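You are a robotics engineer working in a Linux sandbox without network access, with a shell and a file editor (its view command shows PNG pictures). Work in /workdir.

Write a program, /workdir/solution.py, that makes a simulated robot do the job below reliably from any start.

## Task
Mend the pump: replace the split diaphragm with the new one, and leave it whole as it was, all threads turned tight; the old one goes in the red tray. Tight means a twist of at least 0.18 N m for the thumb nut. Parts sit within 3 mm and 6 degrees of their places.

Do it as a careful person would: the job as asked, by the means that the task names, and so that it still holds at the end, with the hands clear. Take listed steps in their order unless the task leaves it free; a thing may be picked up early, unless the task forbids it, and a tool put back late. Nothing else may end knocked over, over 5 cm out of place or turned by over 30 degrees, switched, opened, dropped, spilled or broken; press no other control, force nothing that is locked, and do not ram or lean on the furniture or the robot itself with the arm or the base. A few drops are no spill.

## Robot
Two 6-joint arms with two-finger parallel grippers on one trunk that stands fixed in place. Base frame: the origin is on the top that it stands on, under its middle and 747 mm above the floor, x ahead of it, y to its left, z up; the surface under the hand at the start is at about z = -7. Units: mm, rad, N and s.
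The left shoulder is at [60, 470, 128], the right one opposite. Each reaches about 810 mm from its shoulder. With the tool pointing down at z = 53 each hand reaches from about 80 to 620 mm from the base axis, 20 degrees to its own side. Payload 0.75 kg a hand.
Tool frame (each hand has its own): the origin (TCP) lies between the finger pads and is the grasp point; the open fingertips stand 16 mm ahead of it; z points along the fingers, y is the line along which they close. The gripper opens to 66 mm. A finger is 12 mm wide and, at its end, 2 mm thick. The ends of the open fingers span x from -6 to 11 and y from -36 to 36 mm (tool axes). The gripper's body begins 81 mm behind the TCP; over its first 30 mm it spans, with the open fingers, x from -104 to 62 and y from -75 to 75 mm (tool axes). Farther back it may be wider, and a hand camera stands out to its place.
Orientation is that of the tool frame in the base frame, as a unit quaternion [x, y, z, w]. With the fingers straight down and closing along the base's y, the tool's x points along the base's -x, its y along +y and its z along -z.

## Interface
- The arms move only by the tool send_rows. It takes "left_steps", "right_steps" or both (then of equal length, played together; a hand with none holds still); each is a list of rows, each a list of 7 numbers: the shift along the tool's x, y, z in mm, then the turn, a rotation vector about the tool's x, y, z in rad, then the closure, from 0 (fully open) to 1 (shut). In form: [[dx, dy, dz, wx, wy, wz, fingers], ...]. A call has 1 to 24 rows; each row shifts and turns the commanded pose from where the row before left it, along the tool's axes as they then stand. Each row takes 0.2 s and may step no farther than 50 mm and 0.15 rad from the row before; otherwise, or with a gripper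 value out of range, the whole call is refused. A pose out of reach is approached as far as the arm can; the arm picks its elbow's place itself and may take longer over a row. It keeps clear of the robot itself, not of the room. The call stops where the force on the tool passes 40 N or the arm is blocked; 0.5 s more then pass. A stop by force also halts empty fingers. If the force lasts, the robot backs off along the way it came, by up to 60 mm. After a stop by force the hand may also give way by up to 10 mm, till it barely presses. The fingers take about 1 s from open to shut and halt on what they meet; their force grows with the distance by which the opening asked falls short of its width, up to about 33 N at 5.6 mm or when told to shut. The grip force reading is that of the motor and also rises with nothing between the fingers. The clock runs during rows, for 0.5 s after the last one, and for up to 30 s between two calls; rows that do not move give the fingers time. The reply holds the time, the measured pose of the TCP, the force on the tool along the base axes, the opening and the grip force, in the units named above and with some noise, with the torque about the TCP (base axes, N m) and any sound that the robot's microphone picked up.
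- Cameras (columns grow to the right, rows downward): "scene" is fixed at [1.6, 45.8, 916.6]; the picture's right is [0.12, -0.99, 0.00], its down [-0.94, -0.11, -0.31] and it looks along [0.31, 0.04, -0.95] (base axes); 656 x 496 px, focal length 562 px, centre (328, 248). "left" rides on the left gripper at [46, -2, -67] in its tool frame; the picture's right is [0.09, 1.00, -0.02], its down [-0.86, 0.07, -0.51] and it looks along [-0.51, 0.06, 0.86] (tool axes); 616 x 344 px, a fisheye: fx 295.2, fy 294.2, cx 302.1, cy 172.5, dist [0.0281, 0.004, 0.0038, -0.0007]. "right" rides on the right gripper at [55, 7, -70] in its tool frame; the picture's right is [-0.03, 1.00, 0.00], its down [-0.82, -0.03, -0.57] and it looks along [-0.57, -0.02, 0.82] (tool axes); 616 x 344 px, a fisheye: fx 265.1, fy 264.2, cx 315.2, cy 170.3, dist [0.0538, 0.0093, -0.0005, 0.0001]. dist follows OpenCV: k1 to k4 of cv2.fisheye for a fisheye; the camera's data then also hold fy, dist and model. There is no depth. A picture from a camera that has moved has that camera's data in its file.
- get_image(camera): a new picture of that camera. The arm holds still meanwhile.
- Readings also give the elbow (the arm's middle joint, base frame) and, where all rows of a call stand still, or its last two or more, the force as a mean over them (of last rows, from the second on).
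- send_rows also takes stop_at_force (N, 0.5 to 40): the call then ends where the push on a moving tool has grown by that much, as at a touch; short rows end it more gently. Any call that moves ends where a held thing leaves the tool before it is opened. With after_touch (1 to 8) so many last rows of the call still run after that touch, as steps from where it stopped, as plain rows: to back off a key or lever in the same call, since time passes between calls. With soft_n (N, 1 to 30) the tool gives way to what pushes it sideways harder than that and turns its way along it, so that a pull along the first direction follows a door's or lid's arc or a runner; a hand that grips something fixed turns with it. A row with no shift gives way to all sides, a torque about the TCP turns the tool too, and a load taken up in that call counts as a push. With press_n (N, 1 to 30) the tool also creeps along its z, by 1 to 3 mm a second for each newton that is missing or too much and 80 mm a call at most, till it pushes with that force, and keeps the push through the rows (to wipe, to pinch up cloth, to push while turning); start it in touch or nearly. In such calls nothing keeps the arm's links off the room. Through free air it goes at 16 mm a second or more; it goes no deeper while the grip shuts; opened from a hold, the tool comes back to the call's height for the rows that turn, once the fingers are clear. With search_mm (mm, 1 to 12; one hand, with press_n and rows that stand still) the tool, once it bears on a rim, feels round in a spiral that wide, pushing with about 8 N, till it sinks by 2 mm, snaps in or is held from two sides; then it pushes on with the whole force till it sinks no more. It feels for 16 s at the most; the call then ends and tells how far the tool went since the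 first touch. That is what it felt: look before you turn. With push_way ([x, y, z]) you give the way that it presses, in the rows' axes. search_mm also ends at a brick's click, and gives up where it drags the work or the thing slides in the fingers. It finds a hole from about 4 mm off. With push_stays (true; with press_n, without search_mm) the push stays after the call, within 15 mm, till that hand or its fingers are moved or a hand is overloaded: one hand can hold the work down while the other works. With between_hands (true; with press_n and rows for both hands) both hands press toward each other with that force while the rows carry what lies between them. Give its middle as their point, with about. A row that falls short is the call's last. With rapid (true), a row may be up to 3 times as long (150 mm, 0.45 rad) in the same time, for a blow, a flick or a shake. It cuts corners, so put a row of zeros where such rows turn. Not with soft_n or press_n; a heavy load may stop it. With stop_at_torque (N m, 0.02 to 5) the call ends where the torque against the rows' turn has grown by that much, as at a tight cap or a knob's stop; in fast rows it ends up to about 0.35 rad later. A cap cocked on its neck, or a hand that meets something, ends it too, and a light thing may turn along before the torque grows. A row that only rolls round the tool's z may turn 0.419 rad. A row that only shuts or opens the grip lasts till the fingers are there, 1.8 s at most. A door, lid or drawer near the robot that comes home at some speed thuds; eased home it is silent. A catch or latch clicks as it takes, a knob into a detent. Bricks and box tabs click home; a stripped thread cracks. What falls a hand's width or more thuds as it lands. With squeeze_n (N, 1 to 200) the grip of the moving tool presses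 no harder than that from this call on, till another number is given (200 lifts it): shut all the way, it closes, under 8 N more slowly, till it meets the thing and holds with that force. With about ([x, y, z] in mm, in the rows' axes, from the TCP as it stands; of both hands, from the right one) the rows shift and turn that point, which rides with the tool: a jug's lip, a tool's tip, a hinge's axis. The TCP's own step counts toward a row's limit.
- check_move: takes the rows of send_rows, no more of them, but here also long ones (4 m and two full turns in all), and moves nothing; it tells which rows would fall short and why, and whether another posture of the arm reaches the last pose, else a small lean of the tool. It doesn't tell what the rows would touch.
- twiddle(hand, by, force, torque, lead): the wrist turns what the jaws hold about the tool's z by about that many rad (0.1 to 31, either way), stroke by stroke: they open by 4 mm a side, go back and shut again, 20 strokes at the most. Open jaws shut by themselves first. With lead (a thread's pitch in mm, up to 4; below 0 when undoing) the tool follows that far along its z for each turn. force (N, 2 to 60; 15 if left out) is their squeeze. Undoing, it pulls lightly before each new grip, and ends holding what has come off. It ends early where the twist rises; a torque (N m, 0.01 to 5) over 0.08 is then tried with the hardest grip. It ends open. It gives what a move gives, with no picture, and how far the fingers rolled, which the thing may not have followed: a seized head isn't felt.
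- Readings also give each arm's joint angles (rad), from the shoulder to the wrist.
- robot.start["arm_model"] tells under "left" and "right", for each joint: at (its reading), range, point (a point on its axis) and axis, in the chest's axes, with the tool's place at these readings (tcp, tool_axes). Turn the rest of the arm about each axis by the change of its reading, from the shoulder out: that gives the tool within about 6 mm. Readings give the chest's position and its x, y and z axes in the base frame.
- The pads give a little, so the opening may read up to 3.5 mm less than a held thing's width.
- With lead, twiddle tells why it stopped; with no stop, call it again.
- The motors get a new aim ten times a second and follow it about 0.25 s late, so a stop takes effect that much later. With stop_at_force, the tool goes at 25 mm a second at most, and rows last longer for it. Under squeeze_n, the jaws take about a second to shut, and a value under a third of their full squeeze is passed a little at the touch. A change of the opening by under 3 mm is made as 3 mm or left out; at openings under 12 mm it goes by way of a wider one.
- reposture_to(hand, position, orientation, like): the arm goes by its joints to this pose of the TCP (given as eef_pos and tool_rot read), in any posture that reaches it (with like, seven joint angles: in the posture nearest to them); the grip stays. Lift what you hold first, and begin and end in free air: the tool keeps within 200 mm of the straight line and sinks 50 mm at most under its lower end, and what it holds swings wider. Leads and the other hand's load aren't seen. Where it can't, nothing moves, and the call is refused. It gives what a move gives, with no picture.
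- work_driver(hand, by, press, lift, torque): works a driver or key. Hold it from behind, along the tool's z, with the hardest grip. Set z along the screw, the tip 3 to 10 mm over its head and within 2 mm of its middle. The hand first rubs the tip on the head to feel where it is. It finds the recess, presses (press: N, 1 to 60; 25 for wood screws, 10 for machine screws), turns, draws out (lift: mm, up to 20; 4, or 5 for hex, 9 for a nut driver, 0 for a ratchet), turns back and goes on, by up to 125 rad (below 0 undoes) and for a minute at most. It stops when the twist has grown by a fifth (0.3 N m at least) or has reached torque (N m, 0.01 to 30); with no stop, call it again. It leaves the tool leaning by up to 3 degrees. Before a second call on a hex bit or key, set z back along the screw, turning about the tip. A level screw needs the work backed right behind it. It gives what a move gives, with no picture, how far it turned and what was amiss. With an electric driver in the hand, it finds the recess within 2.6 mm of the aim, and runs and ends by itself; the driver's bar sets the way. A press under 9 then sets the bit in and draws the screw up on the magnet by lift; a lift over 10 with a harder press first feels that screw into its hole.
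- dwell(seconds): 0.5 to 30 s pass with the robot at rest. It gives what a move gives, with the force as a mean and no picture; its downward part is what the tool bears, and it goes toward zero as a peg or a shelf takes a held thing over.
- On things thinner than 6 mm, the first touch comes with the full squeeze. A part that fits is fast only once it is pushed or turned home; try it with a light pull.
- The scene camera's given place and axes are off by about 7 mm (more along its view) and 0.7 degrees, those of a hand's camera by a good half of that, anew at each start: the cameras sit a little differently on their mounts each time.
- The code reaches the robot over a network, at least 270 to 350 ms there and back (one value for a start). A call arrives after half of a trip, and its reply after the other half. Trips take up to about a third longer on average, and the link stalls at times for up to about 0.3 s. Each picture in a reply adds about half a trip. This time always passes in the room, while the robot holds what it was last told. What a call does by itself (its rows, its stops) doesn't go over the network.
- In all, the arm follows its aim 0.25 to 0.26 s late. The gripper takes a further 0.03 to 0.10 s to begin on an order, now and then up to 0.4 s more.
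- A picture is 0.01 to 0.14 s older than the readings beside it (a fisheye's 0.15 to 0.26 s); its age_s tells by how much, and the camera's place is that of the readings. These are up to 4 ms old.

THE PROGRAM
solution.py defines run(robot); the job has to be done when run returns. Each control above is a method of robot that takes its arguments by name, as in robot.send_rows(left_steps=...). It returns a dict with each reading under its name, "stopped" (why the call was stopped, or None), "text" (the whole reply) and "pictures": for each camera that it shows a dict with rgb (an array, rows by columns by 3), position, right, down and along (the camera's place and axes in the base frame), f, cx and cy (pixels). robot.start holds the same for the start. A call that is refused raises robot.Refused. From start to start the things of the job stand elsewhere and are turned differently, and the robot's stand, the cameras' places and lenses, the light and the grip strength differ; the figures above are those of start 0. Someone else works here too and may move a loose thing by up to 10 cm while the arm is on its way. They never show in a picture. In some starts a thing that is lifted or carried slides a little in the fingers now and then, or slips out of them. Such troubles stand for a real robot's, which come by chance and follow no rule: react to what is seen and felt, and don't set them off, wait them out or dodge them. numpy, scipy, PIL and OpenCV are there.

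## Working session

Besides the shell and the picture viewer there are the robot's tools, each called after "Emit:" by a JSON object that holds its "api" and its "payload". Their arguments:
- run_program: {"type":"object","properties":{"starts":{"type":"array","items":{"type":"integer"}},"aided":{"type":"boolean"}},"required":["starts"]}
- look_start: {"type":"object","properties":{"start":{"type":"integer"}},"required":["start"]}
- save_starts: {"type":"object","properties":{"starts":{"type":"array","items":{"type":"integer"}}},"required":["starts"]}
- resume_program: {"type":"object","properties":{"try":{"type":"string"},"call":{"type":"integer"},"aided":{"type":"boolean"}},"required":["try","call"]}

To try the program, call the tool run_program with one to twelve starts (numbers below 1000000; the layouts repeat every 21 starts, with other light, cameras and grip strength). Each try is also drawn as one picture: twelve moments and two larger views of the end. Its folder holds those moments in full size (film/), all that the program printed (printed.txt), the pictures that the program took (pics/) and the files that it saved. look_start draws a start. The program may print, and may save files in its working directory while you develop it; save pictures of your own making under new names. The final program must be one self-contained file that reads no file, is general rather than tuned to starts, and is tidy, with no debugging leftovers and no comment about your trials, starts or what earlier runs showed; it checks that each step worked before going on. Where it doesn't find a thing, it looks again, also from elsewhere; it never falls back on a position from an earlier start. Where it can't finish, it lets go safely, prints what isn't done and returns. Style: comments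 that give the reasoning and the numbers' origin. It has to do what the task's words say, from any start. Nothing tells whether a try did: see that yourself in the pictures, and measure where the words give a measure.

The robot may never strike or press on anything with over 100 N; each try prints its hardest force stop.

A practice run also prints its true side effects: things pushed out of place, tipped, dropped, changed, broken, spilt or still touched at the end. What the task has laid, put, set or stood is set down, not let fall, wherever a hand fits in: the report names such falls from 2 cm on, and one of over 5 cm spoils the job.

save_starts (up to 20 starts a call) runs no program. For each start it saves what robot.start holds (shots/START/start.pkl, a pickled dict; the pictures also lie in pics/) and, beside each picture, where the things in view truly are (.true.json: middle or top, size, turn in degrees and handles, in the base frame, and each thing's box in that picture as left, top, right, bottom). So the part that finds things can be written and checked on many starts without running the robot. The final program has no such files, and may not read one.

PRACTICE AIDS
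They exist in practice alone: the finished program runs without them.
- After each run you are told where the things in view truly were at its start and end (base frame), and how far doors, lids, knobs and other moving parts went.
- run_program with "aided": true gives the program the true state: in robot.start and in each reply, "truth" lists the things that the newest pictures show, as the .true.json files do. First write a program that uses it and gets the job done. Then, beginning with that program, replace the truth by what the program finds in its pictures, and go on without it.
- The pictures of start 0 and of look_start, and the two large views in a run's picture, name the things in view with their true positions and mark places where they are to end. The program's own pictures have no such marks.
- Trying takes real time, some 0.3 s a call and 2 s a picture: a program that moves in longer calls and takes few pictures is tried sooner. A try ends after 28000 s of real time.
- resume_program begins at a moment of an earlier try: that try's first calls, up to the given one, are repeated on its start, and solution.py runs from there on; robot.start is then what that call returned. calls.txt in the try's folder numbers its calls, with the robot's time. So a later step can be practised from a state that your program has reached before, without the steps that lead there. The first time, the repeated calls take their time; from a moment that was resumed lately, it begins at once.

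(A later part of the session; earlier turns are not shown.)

```bash
cd /workdir && wc -l src/* && cat src/70_job.py
```

```text
     8 src/00_head.py
   110 src/10_geom.py
   233 src/20_shape.py
    80 src/30_parts.py
   361 src/40_world.py
   105 src/45_search.py
   319 src/50_arm.py
   287 src/60_hand.py
   674 src/70_job.py
  2177 total

# ---------------------------------------------------------------- the job

COARSE = 3
SPOTS = GROUND[::COARSE, ::COARSE]  # where a thing might be set down
FREE = 0.15                        # N m as read: friction in the wrist alone makes up to 0.1
FIRM = 0.24                        # the 0.18 asked, and that friction's usual 0.06
TIGHT = 0.33                       # what is aimed at; the pads slip at about 0.4, which spares the thread
HOVER = 2.5                        # mm over its entry at which a part is lined up
# Where a part is tried next if it does not go in; the narrowest fit forgives 0.6 mm.
PROBES = [(0, 0)] + [(r * np.cos(a), r * np.sin(a)) for r, n in ((0.9, 5), (1.7, 6)) for a in np.arange(n) * 2 * np.pi / n]
# Where the other hand's fingertips can hold the pump down meanwhile, always within its feet: on the
# other nut, the roof, the deck, or the lever where that is borne from below.
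HOLDS = {**{name: [(-np.sign(stud) * x, y, ROOF + z) for x, y, z in ((60, 0, 13), (56, 12, 0), (56, -12, 0), (42, 0, 0))]
            for name, stud in STUDS.items()},
         "keeper": [(-21, 0, 42), (0, 0, 42)],
         "old diaphragm": [(x, y, DECK) for x in (-33, 24) for y in (-12, -5, 5, 12)] + [(43, 0, 48.9)]}


def excess(a, b):
    return np.maximum(a - b, 0)


class Job:
    def __init__(self, robot):
        self.robot, self.world = robot, World()
        self.hands = [Hand(robot, self.world, side) for side in ("left", "right")]
        self.world.add("stand", STAND, "table", np.eye(4), scaled=False)
        self.bare = self.taken_from = None
        self.stubborn = set()                             # parts that have been pulled at once already

    # ------------------------------------------------------------ finding things

    def overview(self):
        return self.world.photograph(self.robot, "scene")

    def nearest(self, point):
        return min(self.hands, key=lambda hand: hand.radius(point))

    def spot(self, picture, name):
        """Lays a thing where the scene camera most likely shows it."""
        T = next(self.world.candidates(picture, name, (300, 100), 900), None)
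        if T is None:
            self.world.lost.add(name)
        else:
            self.world.lay(name, T, 6)
        return T

    def looks_at(self, place, *how):
        hand = self.nearest(place[:3, 3])
        if not hand.other.load:
            hand.other.rest()
        if not hand.load and hand.closure > 0:
            hand.open()
        return hand.views(place[:3, 3] + [0, 0, 12], *how)

    def inspect(self, name, place):
        """Looks at what may be a small part from three sides, low enough to see its profile."""
        pictures = list(self.looks_at(place, (190, 190, 200), (0.55, 0.95)))
        return bool(pictures) and self.world.examine(pictures, name, place)

    def search_pump(self, name):
        """Looks for a part that was last known at the pump: on its pins, or loose on roof or deck."""
        world, seat = self.world, self.world.seat(name)
        if world.distance(world.pose(name)[None, :3, 3], ["pump"])[0] > 60:
            return False
        pictures = list(self.looks_at(seat, (170, 170, 180), (0.4, 0.9)))
        if not sum(world.recognise(picture, "pump") for picture in pictures):
            return False
        level = world.size * (ROOF if "cover" in world.on("pump") else DECK)
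        places = [] if name == "cover" else list(world.candidates(pictures[0], name, seat[:2, 3], 80, level))
        return world.on_pins(pictures, name) or any(world.examine(pictures, name, T, level) for T in places)

    def find(self, name, **options):
        """Looks for a thing where it was, then where the scene camera suggests, then all over."""
        world, is_small = self.world, name not in ("pump", "cover", "tray")

        def places():
            yield world.pose(name)
            for hand in self.hands:
                hand.rest()
            yield from list(world.candidates(self.overview(), name, (300, 100), 900))
            yield from (at(x, y) for y in (60, 210, -90, 360, 490, -220) for x in (200, 360))

        def shows(picture, place):
            if is_small:
                return any(self.inspect(name, T) for T in list(world.candidates(picture, name, place[:2, 3], MOVED)))
            return world.recognise(picture, name, place, **options)

        found = (name not in ("pump", "tray") and self.search_pump(name)
                 or is_small and self.inspect(name, world.pose(name))
                 or any(shows(picture, place) for place in places() for picture in self.looks_at(place, (220, 270))))
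        if found or name in world.on("pump"):             # what is nowhere else has not left the pump
            world.lost.discard(name)
        if not found:
            raise Failed(f"the {name} is nowhere to be seen")

    def find_lost(self):
        for name in sorted(self.world.lost & set(PARTS), reverse=True):      # the pump first
            self.find(name)

    def calibrate(self, hand):
        """Learns where a hand's camera and fingertips truly are, from its fingers and the pump."""
        world = self.world
        if hand.calibrated:
            return
        hand.other.rest()
        hand.open(30)
        plain = (picture for place in self.parking("cover", [hand]) for picture in hand.views(place[:3, 3], [200], (0, 0.4)))
        if not any(world.see_fingers(picture) for picture in plain):
            raise Failed(f"the {hand.side} camera does not show its fingers")
        hand.open()
        world.see_fingers(hand.look())
        seen = 0
        for picture in hand.views(carry(world.pose("pump"), [0, 0, ROOF]), (210, 170, 150, 190, 150, 170, 150, 210, 240)):
            seen += world.recognise(picture, "pump", shift=12, enough=0.78)
            if seen == 6:
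                break
        if seen < 3:
            world.lost.add("pump")
            raise Failed(f"the {hand.side} camera does not show the pump")
        hand.calibrated = True

    def survey(self):
        world, unknown = self.world, at(-900, yaw=-np.pi / 2)
        for hand in self.hands:
            hand.fold_away()
        world.add("leaflet", LEAFLET, "table", unknown, scaled=False)
        world.add("tray", TRAY, "table", unknown, scaled=False)
        for name, part in PARTS.items():
            loose = name in ("pump", "new diaphragm")
            world.add(name, part.shape, "table" if loose else "pump", unknown if loose else at(*part.seat))
        for name in STUDS:                                # a nut may sit short of tight
            world.thread(name, 1, 1.5)
        picture = self.overview()
        self.spot(picture, "leaflet")
        first_seen = self.spot(picture, "pump")
        self.map_out(picture)
        self.find("pump", shift=15, enough=0.78)
        self.calibrate(self.fitter("pump"))
        if first_seen is not None and np.linalg.norm((world.pose("pump") - first_seen)[:2, 3]) < 40:
            world.scene_error += (world.pose("pump") - first_seen)[:2, 3]
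        self.map_out(picture)

    def map_out(self, picture):
        for name in ("leaflet", "tray", "new diaphragm"):
            self.spot(picture, name)
        cluttered, seen = Plan(self.world, picture).cluttered()
        self.bare = seen & ~cluttered

    def free_places(self, name, need, cost, yaws):
        """Poses for a thing with `need` mm of bare table round its middle line, the cheapest first."""
        world = self.world
        own = [name] + world.on(name) if name in world.on("table") else []
        points = np.pad(SPOTS.reshape(-1, 2), ((0, 0), (0, 1)), constant_values=world.table + 8)

        def distance(names):
            return world.distance(points, names).reshape(SPOTS.shape[:2])

        def cramped(free):
            free = free[::COARSE, ::COARSE] | (distance(own) < 15)
            return excess(need, COARSE * CELL * cv2.distanceTransform(free.astype(np.uint8), cv2.DIST_L2, 3))

        cost = (cost + 50 * excess(need, distance(set(world.on("table")) - set(own)))
                + 15 * cramped(self.bare) + 5 * cramped(~Plan(world, self.overview()).cluttered()[0])
                + 2 * excess(90, distance(["stand", "leaflet"])))          # these are tall, and the hand is wide
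        # A long thing is as badly placed as the worst point along it.
        half = int(abs(PARTS[name].holes[0]) * 0.85 / COARSE / CELL)
        costs = np.zeros((len(yaws),) + cost.shape)
        for i, yaw in enumerate(yaws):
            line = np.zeros((2 * half + 1,) * 2, np.uint8)
            line[tuple(np.round(half + np.outer([np.cos(yaw), np.sin(yaw)], range(-half, half + 1))).astype(int))] = 1
            costs[i] = cv2.dilate(cost, line)
        for _ in range(50):
            i, *cell = np.unravel_index(costs.argmin(), costs.shape)
            yield at(*SPOTS[tuple(cell)], world.table, yaws[i])
            costs[i, np.linalg.norm(SPOTS - SPOTS[tuple(cell)], axis=2) < 35] = np.inf

    def parking(self, name, hands):
        """Places near the pump but out of the way, and well within reach lest someone move the part."""
        need = PARTS[name].across / 2 + 35                # the open fingers reach out so far
        to_pump = cdist(SPOTS.reshape(-1, 2), carry(self.world.pose("pump"), np.outer([-50, 0, 50], [1, 0, 0]))[:, :2])
        to_pump = to_pump.min(1).reshape(SPOTS.shape[:2])
        cost = to_pump + 5 * excess(need + 85, to_pump)
        for out in (hand.radius(SPOTS) for hand in hands):
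            cost += 10 * excess(240, out) + 2 * excess(out, 470) + 10 * excess(out, 550) + 99 * excess(out, 630)
        return self.free_places(name, need, cost, [0] if PARTS[name].is_round else ALL_ROUND[:12])

    # ------------------------------------------------------------ choosing hands and grips

    def grasps(self, name, leans=(0,)):
        """Tool poses in a part's frame, leaning about a point 4 mm up the pads. The tips' middle is
        2.5 mm off the tool's axis, about which a nut has to turn."""
        part = PARTS[name]
        tips = at(0 if name in STUDS else -2.5, 0, 4 - TIP)
        closed = name == "pump" and set(STUDS) <= set(self.world.on(name))      # then its cover can bear it
        return np.array([frame(pointing(yaw, lean), [0, 0, (part.tips + 33 * closed) * self.world.size + 4]) @ tips
                         for yaw in (ALL_ROUND if part.is_round else (0, np.pi)) for lean in leans])

    def best_grasp(self, hand, name, goal=None):
        """The handiest grasp of a part, if there is any, that also serves where the part is to go."""
        leans = [0] if name in STUDS else [0, 0.3, -0.3]
        if goal is None and tilt_of(self.world.pose(name)) > 0.3:
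            leans = np.outer([1, -1], np.arange(0, 2.9, 0.15)).ravel()
        grasps = self.grasps(name, leans)

        def rate(T):
            return hand.rate(T @ grasps, hand.opening_for(name), [name] + self.world.on(name)).reshape(-1, len(leans))

        rating = rate(self.world.pose(name)) - 60 * excess(np.abs(leans), STEEPEST)
        if goal is not None:
            rating += rate(goal).max(0) if PARTS[name].is_round else rate(goal)
        return grasps[rating.argmax()] if rating.max() > -np.inf else None

    def pick(self, hand, name, goal=None):
        grasp = self.best_grasp(hand, name, goal)
        if grasp is None:
            raise Failed(f"the {hand.side} hand can't get at the {name}")
        hand.other.rest()
        hand.reach_for(name, grasp, hand.opening_for(name))
        hand.lift(name, hand.take_hold(name, grasp))

    def fetch(self, hand, name, goal):
        """Gets a loose part into a hand. What lies awkwardly or on its side is first set down afresh."""
        for _ in range(4):
            if self.best_grasp(hand, name, goal) is not None:
                break
            helper = hand.other if self.best_grasp(hand, name) is None else hand
            self.pick(helper, name)
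            helper.set_down(self.parking(name, {hand, helper}))
            self.find_lost()
        self.pick(hand, name, goal)

    def holds(self, hand, name):
        """The poses in which a hand can hold the pump down for work on a part, and its balls there."""
        world = self.world
        spots = carry(world.pose("pump"), np.array(HOLDS[name]) * world.size)
        poses = np.array([frame(leaning(hand.bearing(spot) + way, lean, roll), spot) @ at(-3, 0, -TIP)
                          for spot in spots[world.distance(spots, ["pump"] + world.on("pump")) < 2]
                          for way in np.arange(-2, 2.1, 0.4) for lean in (0.3, 0.55, 0.8) for roll in ALL_ROUND[::2]])
        _, balls, room = hand.room_to_work(poses, 0, ())
        return poses[room > 2], balls[room > 2]

    def team(self, name):
        """The best way for one hand to pull or turn a part while the other holds the pump down."""
        world, plans, is_nut = self.world, [], name in STUDS
        grasps = self.grasps(name, (0,) if is_nut else (0, 0.3, -0.3, 0.55, -0.55))
        poses = world.pose(name) @ grasps
        for worker in self.hands:
            q, balls, room = worker.room_to_work(poses, worker.opening_for(name), [name])
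            works, (holds, holding) = np.flatnonzero(room > 1.5), self.holds(worker.other, name)
            if not (len(works) and len(holds)):
                continue
            apart = np.zeros((len(grasps), len(holds)))
            apart[works] = gaps_between(balls[works], holding)
            # The share of the push that counts against the pull, about whichever feet the pump tips.
            spots, pulled = carry(inv(world.pose("pump")) @ holds, [[3, 0, TIP]])[:, 0, :2], PARTS[name].seat[:2]
            leverage = np.min([(FEET + way * spots) / (FEET + way * np.array(pulled)) for way in (-1, 1)], axis=(0, 2))
            for i in works:
                # Upright hands are best, and a nut wants room for long strokes.
                liking = -20 * (1 + holds[:, 2, 2]) - 50 * (1 + grasps[i, 2, 2]) + 2 * min(room[i], 5)
                if is_nut:
                    stroke = sum(np.where((apart < MARGIN + 6) & (roll > roll[i]), roll, np.pi).min(0)
                                 for roll in (q[:, 5:], -q[:, 5:]))
                    liking += 6 * stroke - 999 * (stroke < 1.5)
                else:
                    liking += 30 * leverage - 999 * (leverage < 0.42) * (name in self.stubborn)
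                few = np.argsort(-np.minimum(apart[i], 50) - liking)[:50]
                gaps = gaps_between(swept(balls[[i]], poses[[i]], (35, 70), () if is_nut else (30, 60)),
                                    swept(holding[few], holds[few], (50,), ()))[0]
                crossed = (holding[few, WRIST, 1] - balls[i, WRIST, 1]) * worker.pivots[0, 1] > 0
                merit = np.minimum(gaps, 25) + liking[few] - 999 * (gaps < 10) - 10 * crossed
< truncated lines 284-370 >
....0
            grasp = at(yaw=heading(inv(hand.grip(name)))) @ self.grasps(name)[0]
            hand.settle(world.pose(name) @ grasp, 1.6)
            log("spin", gone, stroke, world.raised(name))  #DEV
            yield hand.take_hold(name, grasp), stroke
            gone, unseen = gone + stroke, unseen + stroke
        raise Failed(f"the {name} does not get to the end of its thread")

    def turn(self, hand, angle, torque):
        """Turns a nut until it resists with some torque; tells whether it did."""
        stopped = hand.roll(angle, speed=0.24, stop_at_torque=torque)["stopped"]
        if stopped:                                       # a stop ends the other hand's push too
            hand.other.press(HOLD_DOWN)
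        return bool(stopped)

    def unscrew(self, hand, name):
        """Turns a nut off its thread, and a turn more, in which it just spins. Returns the grip."""
        to_go = None
        for grip, stroke in self.strokes(hand, name, 1):
            raised = self.world.raised(name)
            if to_go is None or raised < THREAD - 2:      # higher up, the picture can't tell if it is off
                to_go = 2 * np.pi * (excess(THREAD, raised) / PITCH + 1)
            to_go -= stroke
            if raised < THREAD - 2:
                hand.roll(stroke)
            elif self.turn(hand, stroke, 0.1):            # one that binds at the thread's end is not forced
                return grip
            if to_go < 0:
                return grip

    def tighten(self, hand, name):
        """Runs a nut down and pulls it tight in small steps. Returns the greatest twist."""
        peaks, seated = [], False
        for _, stroke in self.strokes(hand, name, -1):
            if not seated:
                seated = self.turn(hand, -stroke, 0.08) or hand.twist > FREE
                continue
            peak = 0.0
            for _ in range(6):                            # slipping any longer, the nut works out of the pads
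                if peak < TIGHT:
                    hand.roll(-0.1, speed=0.05)
                    peak = max(peak, hand.twist)
            seated = peak > FREE
            if seated:
                peaks.append(peak)
            if peak >= TIGHT or len(peaks) == 4:          # each new grip slips at another twist
                return max(peaks)

    # ------------------------------------------------------------ taking off and putting on

    def fitter(self, name):
        return self.nearest(self.world.seat(name)[:3, 3])

    def take_off(self, name):
        if name in self.world.on("pump"):
            if name in HOLDS:
                hand, grasp = self.hold_for(name)
                grip = self.unscrew(hand, name) if name in STUDS else hand.take_hold(name, grasp)
                self.stubborn.add(name)
                hand.lift(name, grip)
                self.end_hold(hand.other)
            else:
                hand = self.fitter(name)
                self.pick(hand, name)
            if name != "old diaphragm":
                hand.set_down(self.parking(name, {hand, self.fitter(name)}))

    def look_inside(self):
        """Only with the cover off does it show which end of the pump is which."""
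        world, hand = self.world, self.fitter("lever")
        hand.open()

        def turn_round():
            for name in ("pump", "cover"):
                world.lay(name, world.pose(name) @ at(yaw=np.pi), 2)

        def share(picture, turn):
            memory = world.remember()
            if turn:
                turn_round()
            found = sum(world.see(picture, name) for name in ("pump", "keeper", "lever"))
            world.recall(memory)
            return found

        for picture in hand.views(carry(world.pose("pump"), [0, 0, DECK]), (220, 200, 240)):
            lead = share(picture, True) - share(picture, False)
            if lead > 0.6:
                turn_round()
                if self.taken_from is not None:
                    self.taken_from = self.taken_from @ at(yaw=np.pi)
            if abs(lead) > 0.6:
                return
        world.lost.add("pump")
        raise Failed("the pump's works are not to be seen")

    def throw_out(self, name):
        world = self.world
        self.find("tray")
        places = [world.pose("tray") @ at(x, y, 4) for x in (0, -18, 18) for y in (0, -10, 10)]
        hand = next((hand for hand in self.hands if hand.load), None)
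        if hand and hand.choose_place(places) is None:
            hand.set_down(self.parking(name, self.hands))
        if not (hand and hand.load):
            hand = self.nearest(places[0][:3, 3])
            self.fetch(hand, name, places[0])
        hand.other.rest()
        hand.set_down(places, "tray")
        self.find("tray")
        self.find_lost()
        if (abs(inv(world.pose("tray")) @ world.pose(name))[:2, 3] > (45, 35)).any():
            raise Failed(f"the {name} has missed the tray")

    def line_up(self, hand, name, yaw, offset):
        """Brings the load to hover just over its pins, by what the camera shows of both."""
        world, part = self.world, PARTS[name]
        entry = at(*np.r_[part.seat[:2], part.entry] * world.size + [*offset, 0], yaw)
        for tries in (2, 3, 3, 3):
            q = hand.joints_for(world.pose("pump") @ entry @ inv(hand.grip(name)))
            q = q - HOVER * hand.downward(q)
            holes = carry(hand.grip(name), np.outer(part.holes, [world.size, 0, 0]))
            if tries > 2 and hand.is_at(q, holes, 0.6):
                return
            hand.home_in(q, holes, 0.5, tries)
            picture = hand.look()
            hand.check_load(picture)
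            if name != "cover":                           # that hides the pump
                world.recognise(picture, "pump", enough=0.55)

    def insert(self, hand, name):
        """Gets the load started on its pins."""
        world, part = self.world, PARTS[name]
        yaws = ALL_ROUND if part.is_round else np.zeros(1)
        poses = turned(world.seat(name), yaws) @ inv(hand.grip(name))
        rating = hand.rate(poses, hand.opening_for(name), ())
        if name in STUDS:                                 # start where the wrist has most of a turn left
            rating = np.where(rating > -np.inf, -abs(hand.solve(poses)[0] @ hand.rolling - 2.5), rating)
        else:                                             # the camera sees most looking along the pump
            rating += 2 * np.cos(yaws)
        if rating.max() == -np.inf:
            raise Failed(f"the {hand.side} hand can't bring the {name} to its place")
        yaw = yaws[rating.argmax()]

        def over(height):
            return world.pose("pump") @ at(*np.r_[part.seat[:2], height] * world.size, yaw) @ inv(hand.grip(name))

        def come_over():
            hand.go(hand.within_reach(over(STUD_TOP + MARGIN)))
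            picture, was = hand.look(), world.seat(name)
            hand.check_load(picture)
            seen = name != "cover" and world.recognise(picture, "pump", enough=0.55)
            return seen and np.linalg.norm((world.seat(name) - was)[:3, 3]) < 10

        if name == "cover" or not come_over():            # the load hides the pump, or that has been moved
            self.find("pump", enough=0.55)
            come_over()
        hand.move(over(part.entry + 8), step=8)
        for offset in PROBES:
            self.line_up(hand, name, yaw, offset)
            log("probe", offset, world.in_pump(name))  #DEV
            hand.sink(world.size * (world.in_pump(name)[2] - part.entry) + 5)
            if name in STUDS and world.in_pump(name)[2] > part.entry - 2.5:
                hand.press(3)                             # turning under a light push, it finds the stud
                hand.roll(-3.0, speed=0.24)
                hand.press(0)
            log("sunk", world.in_pump(name) - [0, 0, part.entry])  #DEV
            if world.in_pump(name)[2] < part.entry - (1.2 if name in PUSH_FITS else 2.5):
                return over
            hand.sink(-8)
            hand.move(over(part.entry + 8))
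            world.loosen("pump", shift=0.4, turn=0.003)
        raise Failed(f"the {name} does not go over its pins")

    def let_go(self, hand, name):
        self.world.loosen("pump", shift=1.5, turn=0.015)
        hand.press(0)
        hand.open(hand.opening_for(name))
        hand.back_off(60)

    def bring(self, name):
        """Fetches a part and starts it on its pins."""
        hand = self.fitter(name)
        hand.other.rest()
        if name == "cover" or name in STUDS:              # these hide their studs, so look beforehand
            hand.open()
            for x in STUDS.values() if name == "cover" else [STUDS[name]]:
                for picture in hand.views(carry(self.world.pose("pump"), [0.7 * x, 0, ROOF]), (140, 140), slant=(0, 0.3)):
                    if self.world.recognise(picture, "pump") and name in STUDS:
                        self.world.see(picture, "pump")
        self.fetch(hand, name, self.world.seat(name))
        return hand, self.insert(hand, name)

    def slide_on(self, name):
        hand, over = self.bring(name)
        hand.move(over(PARTS[name].seat[2] + 1), step=3, learn=0)
        hand.touch_down(self.world.in_pump(name)[2] - PARTS[name].seat[2])
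        log("down", self.world.in_pump(name))  #DEV
        if self.world.in_pump(name)[2] > PARTS[name].seat[2] + 2.5:
            raise Failed(f"the {name} does not go all the way down")
        self.world.put(name, "pump", at(*PARTS[name].seat), shift=0.5, turn=0.008)
        self.let_go(hand, name)

    def snap_on(self, name):
        world = self.world

        def pushed_home(hand, forces):
            for force in forces:
                if "snap" not in hand.heard:
                    hand.press(force)
            return "snap" in hand.heard

        hand = self.fitter(name)
        hand.heard = ""
        if name not in world.on("pump"):
            hand, _ = self.bring(name)
            world.put(name, "pump", at(*PARTS[name].seat), shift=0.1)
            pushed_home(hand, (5, 10, 15))
            self.let_go(hand, name)
        if "snap" not in hand.heard:
            # The pads slide before a tight one snaps, so the tips push on its top, astride any stem.
            top, width = (13.5, 0) if name == "keeper" else (10.4, 13)
            grasps = at(z=top + 10 - PARTS[name].tips) @ self.grasps(name)
            hand.reach_for(name, grasps[hand.rate(world.pose(name) @ grasps, width, [name]).argmax()], width)
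            hand.touch_down(8)
            snapped = pushed_home(hand, (10, 18, 24, 29))
            proud = (carry(hand.pose, [0, 0, TIP]) - world.pose(name)[:3, 3])[2] - top * world.size
            hand.back_off(60)
            world.loosen("pump", shift=1.5, turn=0.015)
            if not snapped and proud > 1.5:
                raise Failed(f"the {name} does not snap home")

    def screw_on(self, name):
        world = self.world
        if name not in world.on("pump"):
            hand, _ = self.bring(name)
            world.thread(name, THREAD, 1.0)
            self.let_go(hand, name)
        hand, _ = self.hold_for(name)                     # or the nut would take the light pump round
        twist = self.tighten(hand, name)
        hand.open(hand.opening_for(name))
        hand.back_off()
        world.thread(name, 0.5, 1.5)
        hand.watch(name)
        self.end_hold(hand.other)
        log("tight", twist, world.raised(name))  #DEV
        if twist < FIRM or world.raised(name) > 2:
            raise Failed(f"the {name} does not come tight")

    # ------------------------------------------------------------ the whole

    def steps(self):
        return [("find the things", self.survey),
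                ("get both hands to the pump", self.get_ready),
                *((f"take the {name} off", partial(self.take_off, name)) for name in (*STUDS, "cover")),
                ("look into the pump", self.look_inside),
                *((f"take the {name} out", partial(self.take_off, name)) for name in ("keeper", "lever", "old diaphragm")),
                ("put the old diaphragm in the tray", partial(self.throw_out, "old diaphragm")),
                ("fit the new diaphragm", partial(self.snap_on, "new diaphragm")),
                ("fit the lever", partial(self.slide_on, "lever")),
                ("fit the keeper", partial(self.snap_on, "keeper")),
                ("fit the cover", partial(self.slide_on, "cover")),
                *((f"screw the {name} tight", partial(self.screw_on, name)) for name in STUDS),
                ("put the pump back", self.put_back)]

    def free_hands(self):
        """After a mishap: lets go of what is fast, sets down what is loose, and draws back."""
        for hand in sorted(self.hands, key=lambda hand: hand.pressing):
            if hand.load:
                hand.draw_clear()
            elif not hand.is_resting:
                if hand.closure == 1 and hand.width > EMPTY:
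                    hand.open(hand.width + PLAY)
                hand.back_off(60)
        for hand in sorted(self.hands, key=lambda hand: bool(hand.load)):
            if hand.load:                                 # not just here, in case something lies below
                self.bare &= np.linalg.norm(GROUND - hand.pose[:2, 3], axis=2) > 30
                hand.set_down(self.parking(hand.load, [hand]))

    def attempt(self, step):
        """Does a step, starting it afresh after each mishap. Returns what stopped it, if anything."""
        troubles = []
        for hand in self.hands:
            hand.mishaps = ()
        while len(troubles) < 8 and all(troubles.count(trouble) < 5 for trouble in troubles):
            try:
                if troubles:
                    self.free_hands()
                self.find_lost()
                step()
                return None
            except (Failed, self.robot.Refused) as error:
                log("FAILED", error)  #DEV
                troubles.append(str(error))
                if "nowhere" not in troubles[-1]:         # the step's part may be anywhere now
                    self.world.lost.update(getattr(step, "args", ()))
                for hand in self.hands:
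                    hand.mishaps += (hand.q,)
        return troubles[-1]

    def work(self, steps):
        for i, (title, step) in enumerate(steps):
            log("step", self, title)  #DEV
            trouble = self.attempt(step)
            if trouble:
                print(f"Could not {title}: {trouble}.")
                print("Not done:", "; ".join(title for title, _ in steps[i:]))
                self.attempt(self.free_hands)
                break
        else:
            print("The pump is mended, both nuts are tight, and the old diaphragm is in the tray.")
        for hand in self.hands:
            self.attempt(hand.rest)


def run(robot):
    job = Job(robot)
    job.work(job.steps())
```

```bash
cd /workdir && sed -n 282,372p src/70_job.py; cat src/60_hand.py
```

```text
        """Holds the pump down, and puts the other hand's open fingers round a part."""
        self.make_room({name: ()})
        worker, grasp, hold = self.team(name)
        holder = worker.other
        worker.rest()
        holder.reach_for("pump", at(z=5) @ hold, 0, within=2.2)
        holder.move(self.world.pose("pump") @ at(z=-1) @ hold, step=2, learn=0)
        holder.press(HOLD_DOWN)
        self.world.loosen("pump", shift=1.5, turn=0.015)
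        worker.reach_for(name, grasp, worker.opening_for(name))
        return worker, grasp

    def end_hold(self, holder):
        holder.back_off(60)
        self.world.loosen("pump", shift=1.5, turn=0.015)

    def suits(self, place, tasks):
        """Whether the hands could team up for each task (a part: those gone before it) at a place."""
        world, memory = self.world, self.world.remember()
        world.lay("pump", place, 1)
        able = True
        for name, gone in tasks.items():
            world.things = {other: thing for other, thing in world.things.items() if other not in gone}
            able = able and self.team(name) is not None
        world.recall(memory)
        return able

    def carry_pump(self, places, tasks):
        """Takes the pump to the first of some places that a hand can bring it to and that suits."""
        for place in places:
            ends = np.array([self.world.pose("pump"), place])[:, :3, 3]
            able = [hand for hand in self.hands if self.best_grasp(hand, "pump", place) is not None]
            if able and self.suits(place, tasks):
                hand = min(able, key=lambda hand: hand.radius(ends).max())
                log("move pump", place[:2, 3], np.degrees(heading(place)))  #DEV
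                self.calibrate(hand)
                self.pick(hand, "pump", place)
                return hand.set_down([place])
        raise Failed("there is no place to carry the pump to")

    def make_room(self, tasks):
        """Carries the pump to where both hands can get at it, unless they can where it stands."""
        if not self.suits(self.world.pose("pump"), tasks):
            between_arms = np.linalg.norm(SPOTS - (220, 50), axis=2)
            yaws = np.radians([-60, -75, -45, -20, -90, -160])
            if self.taken_from is None:
                self.taken_from = self.world.pose("pump")
            self.carry_pump(self.free_places("pump", 45, between_arms, yaws), tasks)

    def get_ready(self):
        self.make_room({"far nut": (), "near nut": (), "keeper": (*STUDS, "cover"), "old diaphragm": ("keeper", "lever")})
        for hand in self.hands:
            self.calibrate(hand)
        self.find("new diaphragm")

    def put_back(self):
        """Returns the pump to where it stood, or as near as a hand can, if it had to be carried off."""
        if self.taken_from is not None:
            shifts = [(0, 0)] + [(22 * np.cos(way), 22 * np.sin(way)) for way in ALL_ROUND[::3]]
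            self.carry_pump([at(*self.taken_from[:2, 3] + shift, self.world.table, heading(self.taken_from) + turn)
                             for turn in (0, -0.22, 0.22) for shift in shifts], {})

    # ------------------------------------------------------------ the nuts

    def strokes(self, hand, name, way):
        """Grips a nut again and again, the wrist wound back; yields the grip and the room to turn."""
        world, gone, unseen = self.world, 0.0, None
        while gone < 2 * np.pi * (THREAD / PITCH + 5):    # five turns to spare
            hand.open(hand.opening_for(name))
            hand.roll(-way * hand.free_roll(-way))
            stroke = hand.free_roll(way)
            if stroke < 0.7:
                raise Failed(f"there is no room to turn the {name}")
            if unseen is None or unseen > np.pi:
                world.thread(name, world.raised(name) + way * (unseen or 0) / (2 * np.pi) * PITCH, 1.2)
                hand.watch(name)
                world.thread(name, world.raised(name), 0.7)
                unseen = 0.0
            grasp = at(yaw=heading(inv(hand.grip(name)))) @ self.grasps(name)[0]
            hand.settle(world.pose(name) @ grasp, 1.6)
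            log("spin", gone, stroke, world.raised(name))  #DEV
            yield hand.take_hold(name, grasp), stroke
            gone, unseen = gone + stroke, unseen + stroke
        raise Failed(f"the {name} does not get to the end of its thread")

    def turn(self, hand, angle, torque):
        """Turns a nut until it resists with some torque; tells whether it did."""
        stopped = hand.roll(angle, speed=0.24, stop_at_torque=torque)["stopped"]
        if stopped:                                       # a stop ends the other hand's push too
            hand.other.press(HOLD_DOWN)
        return bool(stopped)

# ---------------------------------------------------------------- getting about and handling things

MARGIN = 12.0                      # kept from everything on the way: moves end up to 5 mm off
ALL_ROUND = np.radians(np.arange(-180, 180, 15))
STEEPEST = 0.6                     # rad that the hand can lean with its tips on the table
HOLD_DOWN = 12.0                   # N on the pump; friction in the joints adds about half as much
PLAY = 16.0                        # how much wider than a part the fingers open


def turned(T, turns):
    return np.array([T @ at(yaw=turn) for turn in turns])


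def swept(balls, poses, backs, rises):
    """Balls together with copies of them drawn back along the fingers, and raised."""
    shifts = [0 * poses[:, :3, 2]] + [-back * poses[:, :3, 2] for back in backs] + [[[0, 0, rise]] for rise in rises]
    return np.hstack([balls + np.pad(shift, ((0, 0), (0, 1)))[:, None] for shift in shifts])


class Hand(Arm):
    """An arm that keeps clear of things, looks for them, picks them up and sets them down."""

    calibrated = False
    mishaps = ()                   # the joint readings at which the present step has gone wrong

    def rim(self):
        """Points all over the load, in the tool frame."""
        return np.vstack([carry(self.grip(name), PARTS[name].shape.points()[::7] * self.world.size)
                          for name in self.world.on(self.side)])

    def clearance(self, q, ignore=()):
        """The room round the hand and its load at each of a stack of joint readings."""
        balls = self.balls(q)
        if self.load:
            rim = carry(self.true_chain(q)[0], self.rim())
            balls = np.hstack([balls, np.pad(rim, ((0, 0), (0, 0), (0, 1)))])
        return np.minimum(self.world.room(balls, ignore), gaps_between(balls, self.other.balls(self.other.q))[:, 0])

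    def free_roll(self, way):
        """How far the wrist can roll one way over the pump, within its range and clear of the rest."""
        angles = np.arange(0.1, 6.4, 0.1)
        q = self.q + way * angles[:, None] * self.rolling
        room = self.clearance(q, ["pump"] + self.world.on("pump"))
        free = (way * q @ self.rolling < self.limits[5, 1] - 0.25) & (room > min(MARGIN - 2, room[0] - 0.01))
        return angles[free.argmin()] - 0.1

    def room_to_work(self, poses, width, ignore):
        """For each working pose: its joints, its balls, and the room there and on the way in and out."""
        q, ok = self.solve(poses, planning=True)
        ok &= self.solve(at(z=20) @ poses, q, planning=True)[1]
        balls, room = self.balls(q, width), np.full(len(q), -np.inf)
        if ok.any():
            fingers, body = (swept(some, poses[ok], (15, 30, 50), (15, 30))
                             for some in np.split(balls[ok], [2 * len(FINGER_BALLS)], axis=1))
            # The fingers work close to things, and what lies just under their tips is no obstacle.
            room[ok] = np.minimum(self.world.room(fingers + [0, 0, 5, 0], ignore), self.world.room(body) - 8)
        for failed in self.mishaps:                       # another posture may do better
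            room = np.where(abs(q - failed).max(1) < 0.3, np.minimum(room, 2.2), room)
        return q, balls, room

    def rate(self, poses, width, ignore):
        """How good each working pose is: enough room, upright, and the wrist not rolled far."""
        q, _, room = self.room_to_work(poses, width, ignore)
        return np.where(room > 1, np.minimum(room, 5) - 0.3 * q[:, 5] ** 2 - 40 * (1 + poses[:, 2, 2]), -np.inf)

    def within_reach(self, T):
        """T, with the tips swung outward as far as it takes for the arm to reach it."""
        axis = rot([0, 0, self.bearing(T[:3, 3])]) @ [0, -1, 0]
        poses = np.array([frame(rot(lean * axis) @ T[:3, :3], T[:3, 3]) for lean in np.arange(0, 0.9, 0.08)])
        return poses[self.solve(poses)[1].argmax()]

    def go(self, T, polite=False):
        """Travels to T, no higher than need be, so that a load that slips has not far to fall."""
        ends = self.pose, T
        here, there = self.clearance(np.array([self.q, self.joints_for(T)]))
        enough = min(MARGIN, here, max(there, 4)) - 1.5
        top = max(end[2, 3] for end in ends)
        detours = [[]] + [[at(z=top + rise - end[2, 3]) @ end for end in ends if top + rise > end[2, 3]]
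                          for rise in (0, 20, 45, 80)]
        # Near the other hand there is no room to turn, so it may have to step aside first.
        asides = [at(130 * np.cos(way), 130 * np.sin(way), rise) for rise in (30, 110) for way in np.arange(8) * np.pi / 4]
        detours += [[aside @ end for end in some] for aside in asides for some in (ends[:1], ends[1:], ends)]
        for via in detours:
            via = [self.within_reach(stop) for stop in via] + [T]
            q, ok = self.solve(via)
            if ok.all() and self.clearance(q).min() > enough:
                path = self.route(via, 25 if self.load else 40)
                if self.clearance(np.linspace([self.q] + path[:-1], path, 4)[1:].reshape(-1, 6)).min() > enough:
                    return self.play(path)
        if polite or self.other.pressing or self.other.is_resting:
            raise Failed(f"the {self.side} hand finds no clear way")
        self.other.go(self.other.resting, polite=True)
        return self.go(T, polite=True)

    @property
    def resting(self):
        """Off to the side and high up, where the arm hides nothing from the scene camera."""
        side = np.sign(self.pivots[0, 1])
        return frame(pointing(0.5 * side), [260, 580 * side, 230])

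    @property
    def is_resting(self):
        return np.linalg.norm((self.pose - self.resting)[:3, 3]) < 40

    def rest(self):
        if not self.is_resting:
            self.go(self.resting)

    def fold_away(self):
        """To rest while nothing is known of the room: in toward the shoulder first, then round."""
        goal = self.joints_for(self.resting)
        folded = np.r_[self.q[0], goal[1:]]
        self.play([*np.linspace(self.q, folded, 7)[1:], *np.linspace(folded, goal, 13)[1:]])

    def views(self, point, distances, slant=(0, 0.75)):
        """Pictures of a point: from the handiest place, then each from a place unlike the others."""
        asides = (-0.9, 0.9) if self.load else (0,)       # a load hides the middle of the picture
        tools = [(leaning(self.bearing(point) + way, lean, roll), unit(np.array([-0.3, aside, 0.95])))
                 for way in np.radians(np.arange(0, 360, 45)) for lean in (0.1, 0.3, 0.55, 0.8)
                 for roll in np.arange(-np.pi, 3, np.pi / 8) for aside in asides]
        tools = [(R, R @ sight) for R, sight in tools if slant[0] <= np.arccos(-(R @ sight)[2]) < slant[1]]
        weights, been = np.array([0, 0, 0, 2.5, 2.5, 1]), []
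        for distance in distances:
            poses = np.array([frame(R, point - R @ self.mount[:3, 3] - distance * sight) for R, sight in tools])
            q, ok = self.solve(poses, planning=True)
            ok &= poses[:, 2, 3] > self.world.table + 95  # over what isn't known yet, such as a cloth
            if ok.any():
                ok[ok] = self.clearance(q[ok]) > 2 * MARGIN
            if ok.any():
                merit = -0.2 * abs(q - self.q)[:, 5] - 3 * (1 + poses[:, 2, 2])
                if been:
                    merit += np.minimum(cdist(q * weights, np.array(been) * weights).min(1), 1.5)
                self.go(poses[np.where(ok, merit, -np.inf).argmax()])
                been.append(self.q)
                yield self.look()

    def watch(self, name):
        """Looks at a thing, or at the pump if it is part of that; fails if it has been moved."""
        name = "pump" if name in self.world.on("pump") else name
        picture, was = self.look(), self.world.pose(name)
        if self.load:
            self.check_load(picture)
        if not self.world.recognise(picture, name):
            self.world.lost.add(name)
            raise Failed(f"the {name} is not where it was")
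        change = inv(was) @ self.world.pose(name)
        if np.hypot(*change[:2, 3]) > 20 or np.linalg.norm(rotvec(change[:3, :3])) > 0.2:
            raise Failed(f"the {name} has moved")
        return picture

    def grip(self, name):
        return inv(self.pose) @ self.world.pose(name)

    def opening_for(self, name):
        return min(WIDEST, PARTS[name].across * self.world.size + PLAY)

    def reach_for(self, name, grasp, width, within=1.4):
        """Comes in along the fingers to a pose given in a thing's frame, looking on the way."""
        def target(back):
            return self.within_reach(self.world.pose(name) @ grasp @ at(z=-back))

        self.open(width)
        self.go(target(70))
        self.watch(name)
        self.move(target(22), step=12)
        self.watch(name)
        self.move(target(0), step=6)
        self.settle(target(0), within)

    def pinch(self, name):
        self.open(0)
        if name in self.world.on("pump"):
            self.world.loosen("pump", shift=1.5, turn=0.015)
        # The pads give by up to 3.5 mm.
        if self.width < EMPTY or not -5 < self.width - PARTS[name].across * self.world.size < 3:
            self.world.lost |= {name} - set(self.world.on("pump"))
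            raise Failed(f"the fingers have missed the {name}")

    def take_hold(self, name, grasp):
        """Shuts on a part, and tells how it will sit in the hand: the pads centre and square it."""
        grip, planned = self.grip(name), inv(grasp)[:3, :3]
        if PARTS[name].is_round:                          # its y may as well be the line of the fingers
            spin = rot([0, 0, np.arctan2(-grasp[0, 1], grasp[1, 1])])
            grip[:3, :3], planned = grip[:3, :3] @ spin, planned @ spin
        self.pinch(name)
        return frame(rot(rotvec(grip[:3, :3] @ planned.T) * [0, 1, 0]) @ planned, grip[:3, 3] * [1, 0, 1])

    def lift(self, name, grip):
        """Draws what the fingers hold straight up, off its pins or its seat."""
        world, start, before, in_pump = self.world, self.pose, self.world.remember(), name in self.world.on("pump")
        self.heard = self.other.heard = ""
        # The soft joints make 0.6 N of each mm, and a push fit may take 25 N.
        for pull in (25,) if not in_pump else (14, 26, 38, 50) if name in PUSH_FITS else (16,):
            if pull > 25 and "pop" not in self.heard + self.other.heard:
                self.other.press(HOLD_DOWN + pull / 5)
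            self.move(self.within_reach(at(z=pull) @ start), step=3, learn=0)
            if self.pose[2, 3] - start[2, 3] > 9:
                break
        is_free, slid = self.pose[2, 3] - start[2, 3] > 7 and self.width > EMPTY, 0.0
        if is_free:
            world.put(name, self.side, grip, shift=(1, 0.3), lift=0.5, tilt=0.01, turn=0.02 * (not PARTS[name].is_round))
            picture = self.look()
            self.check_load(picture)
            # What has slid toward the tips is taken afresh, unless it would not find its pins again.
            slid = (self.grip(name) - grip)[2, 3]
            is_free = slid < 4 or in_pump and world.in_pump(name)[2] > PARTS[name].entry
            if in_pump and is_free:
                world.loosen("pump", shift=1.5, turn=0.015)
                # Unless the part is free, the light pump comes up with it and is not seen in its place.
                is_free = "pop" in self.heard + self.other.heard or name == "cover" or world.see_whole(picture, "pump") > 0.45
        if not is_free:
            world.recall(before)
            if self.width > EMPTY:
                self.move(at(z=max(slid, 0)) @ start, step=3, learn=0)
            raise Failed(f"the {name} does not come up with the fingers")
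        world.lost.discard(name)
        self.draw_clear()

    def draw_clear(self):
        """Rises with the load until that is above the table, and above the pump if it is over that."""
        foot = self.world.in_pump(self.load)
        over_pump = self.load != "pump" and abs(foot[0]) < 100 and abs(foot[1]) < 50
        height = self.world.table + (STUD_TOP * self.world.size + MARGIN if over_pump else 25)
        rise = height - self.world.pose(self.load)[2, 3]
        if rise > 0:
            self.move(self.within_reach(at(z=rise) @ self.pose), step=8)

    def check_load(self, picture):
        """Sees where the load is in the fingers: as before, or having slid between the pads."""
        world, name = self.world, self.load
        world.loosen(name, shift=(0.15, 0.03), lift=0.1)
        before = world.remember()
        firm, unmoved = world.see_whole(picture, name), world.remember()
        if firm < 0.85:
            world.recall(before)
            world.loosen(name, shift=(3, 0.1), lift=3, tilt=(0, 0.12))
            if world.see_whole(picture, name) < max(firm + 0.12, 0.6):
                world.recall(unmoved)

    def back_off(self, distance=45):
        if self.pressing:
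            self.press(0)
        self.move(self.within_reach(self.pose @ at(z=-distance)), step=10)

    def choose_place(self, places):
        """The first of some places that has room for the load and for the hand, if any has."""
        name, grip = self.load, self.grip(self.load)
        # What was picked up lying over is turned as far as the hand can lean, and tips the rest of the way.
        lean = np.arctan2(grip[2, 0], -grip[2, 2])
        stance = self.world.resting(name, rot([0, lean - np.clip(lean, -STEEPEST, STEEPEST), 0]))
        for spot in places:
            ways = [spot] if name == "pump" else turned(spot, ALL_ROUND if PARTS[name].is_round else [0, np.pi]) @ stance
            poses = ways @ inv(grip)
            rating = self.rate(poses, self.opening_for(name), ())
            gap = self.world.distance(carry(at(z=6) @ poses[0], self.rim()), self.world.on("table")).min()
            if rating.max() > -np.inf and gap > 4:
                return ways[rating.argmax()]
        return None

    def set_down(self, places, into=None):
        world, name, place = self.world, self.load, self.choose_place(places)
        if place is None:
            raise Failed(f"there is no room to set the {name} down")
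        # It stays high until the place has been seen, for someone may have put a thing there.
        height = np.clip((world.pose(name) - place)[2, 3], 30, STUD_TOP + MARGIN)
        self.go(self.within_reach(at(z=height) @ place @ inv(self.grip(name))))
        if into:
            self.watch(into)
        else:
            picture = self.look()
            self.check_load(picture)
            below = Plan(world, picture).cluttered()[0][np.linalg.norm(GROUND - place[:2, 3], axis=2) < 30]
            log("place", place[:3, 3], below.mean())  #DEV
            if below.mean() > 0.2:
                raise Failed(f"something lies where the {name} was to go")
        self.move(at(z=4) @ place @ inv(self.grip(name)), step=10)
        if not self.touch_down((world.pose(name) - place)[2, 3]):
            raise Failed(f"the {name} does not come down on the table")
        log("ground", (world.pose(name) - place)[2, 3])  #DEV
        self.press(0)
        world.lay(name, world.pose(name), 1.5)
        world.loosen(name, lift=4 * bool(into))
        self.open(self.opening_for(name))
        self.back_off()
        if not world.see_whole(self.look(), name) > 0.7 or tilt_of(place) > 0.2:
            world.lost.add(name)
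```

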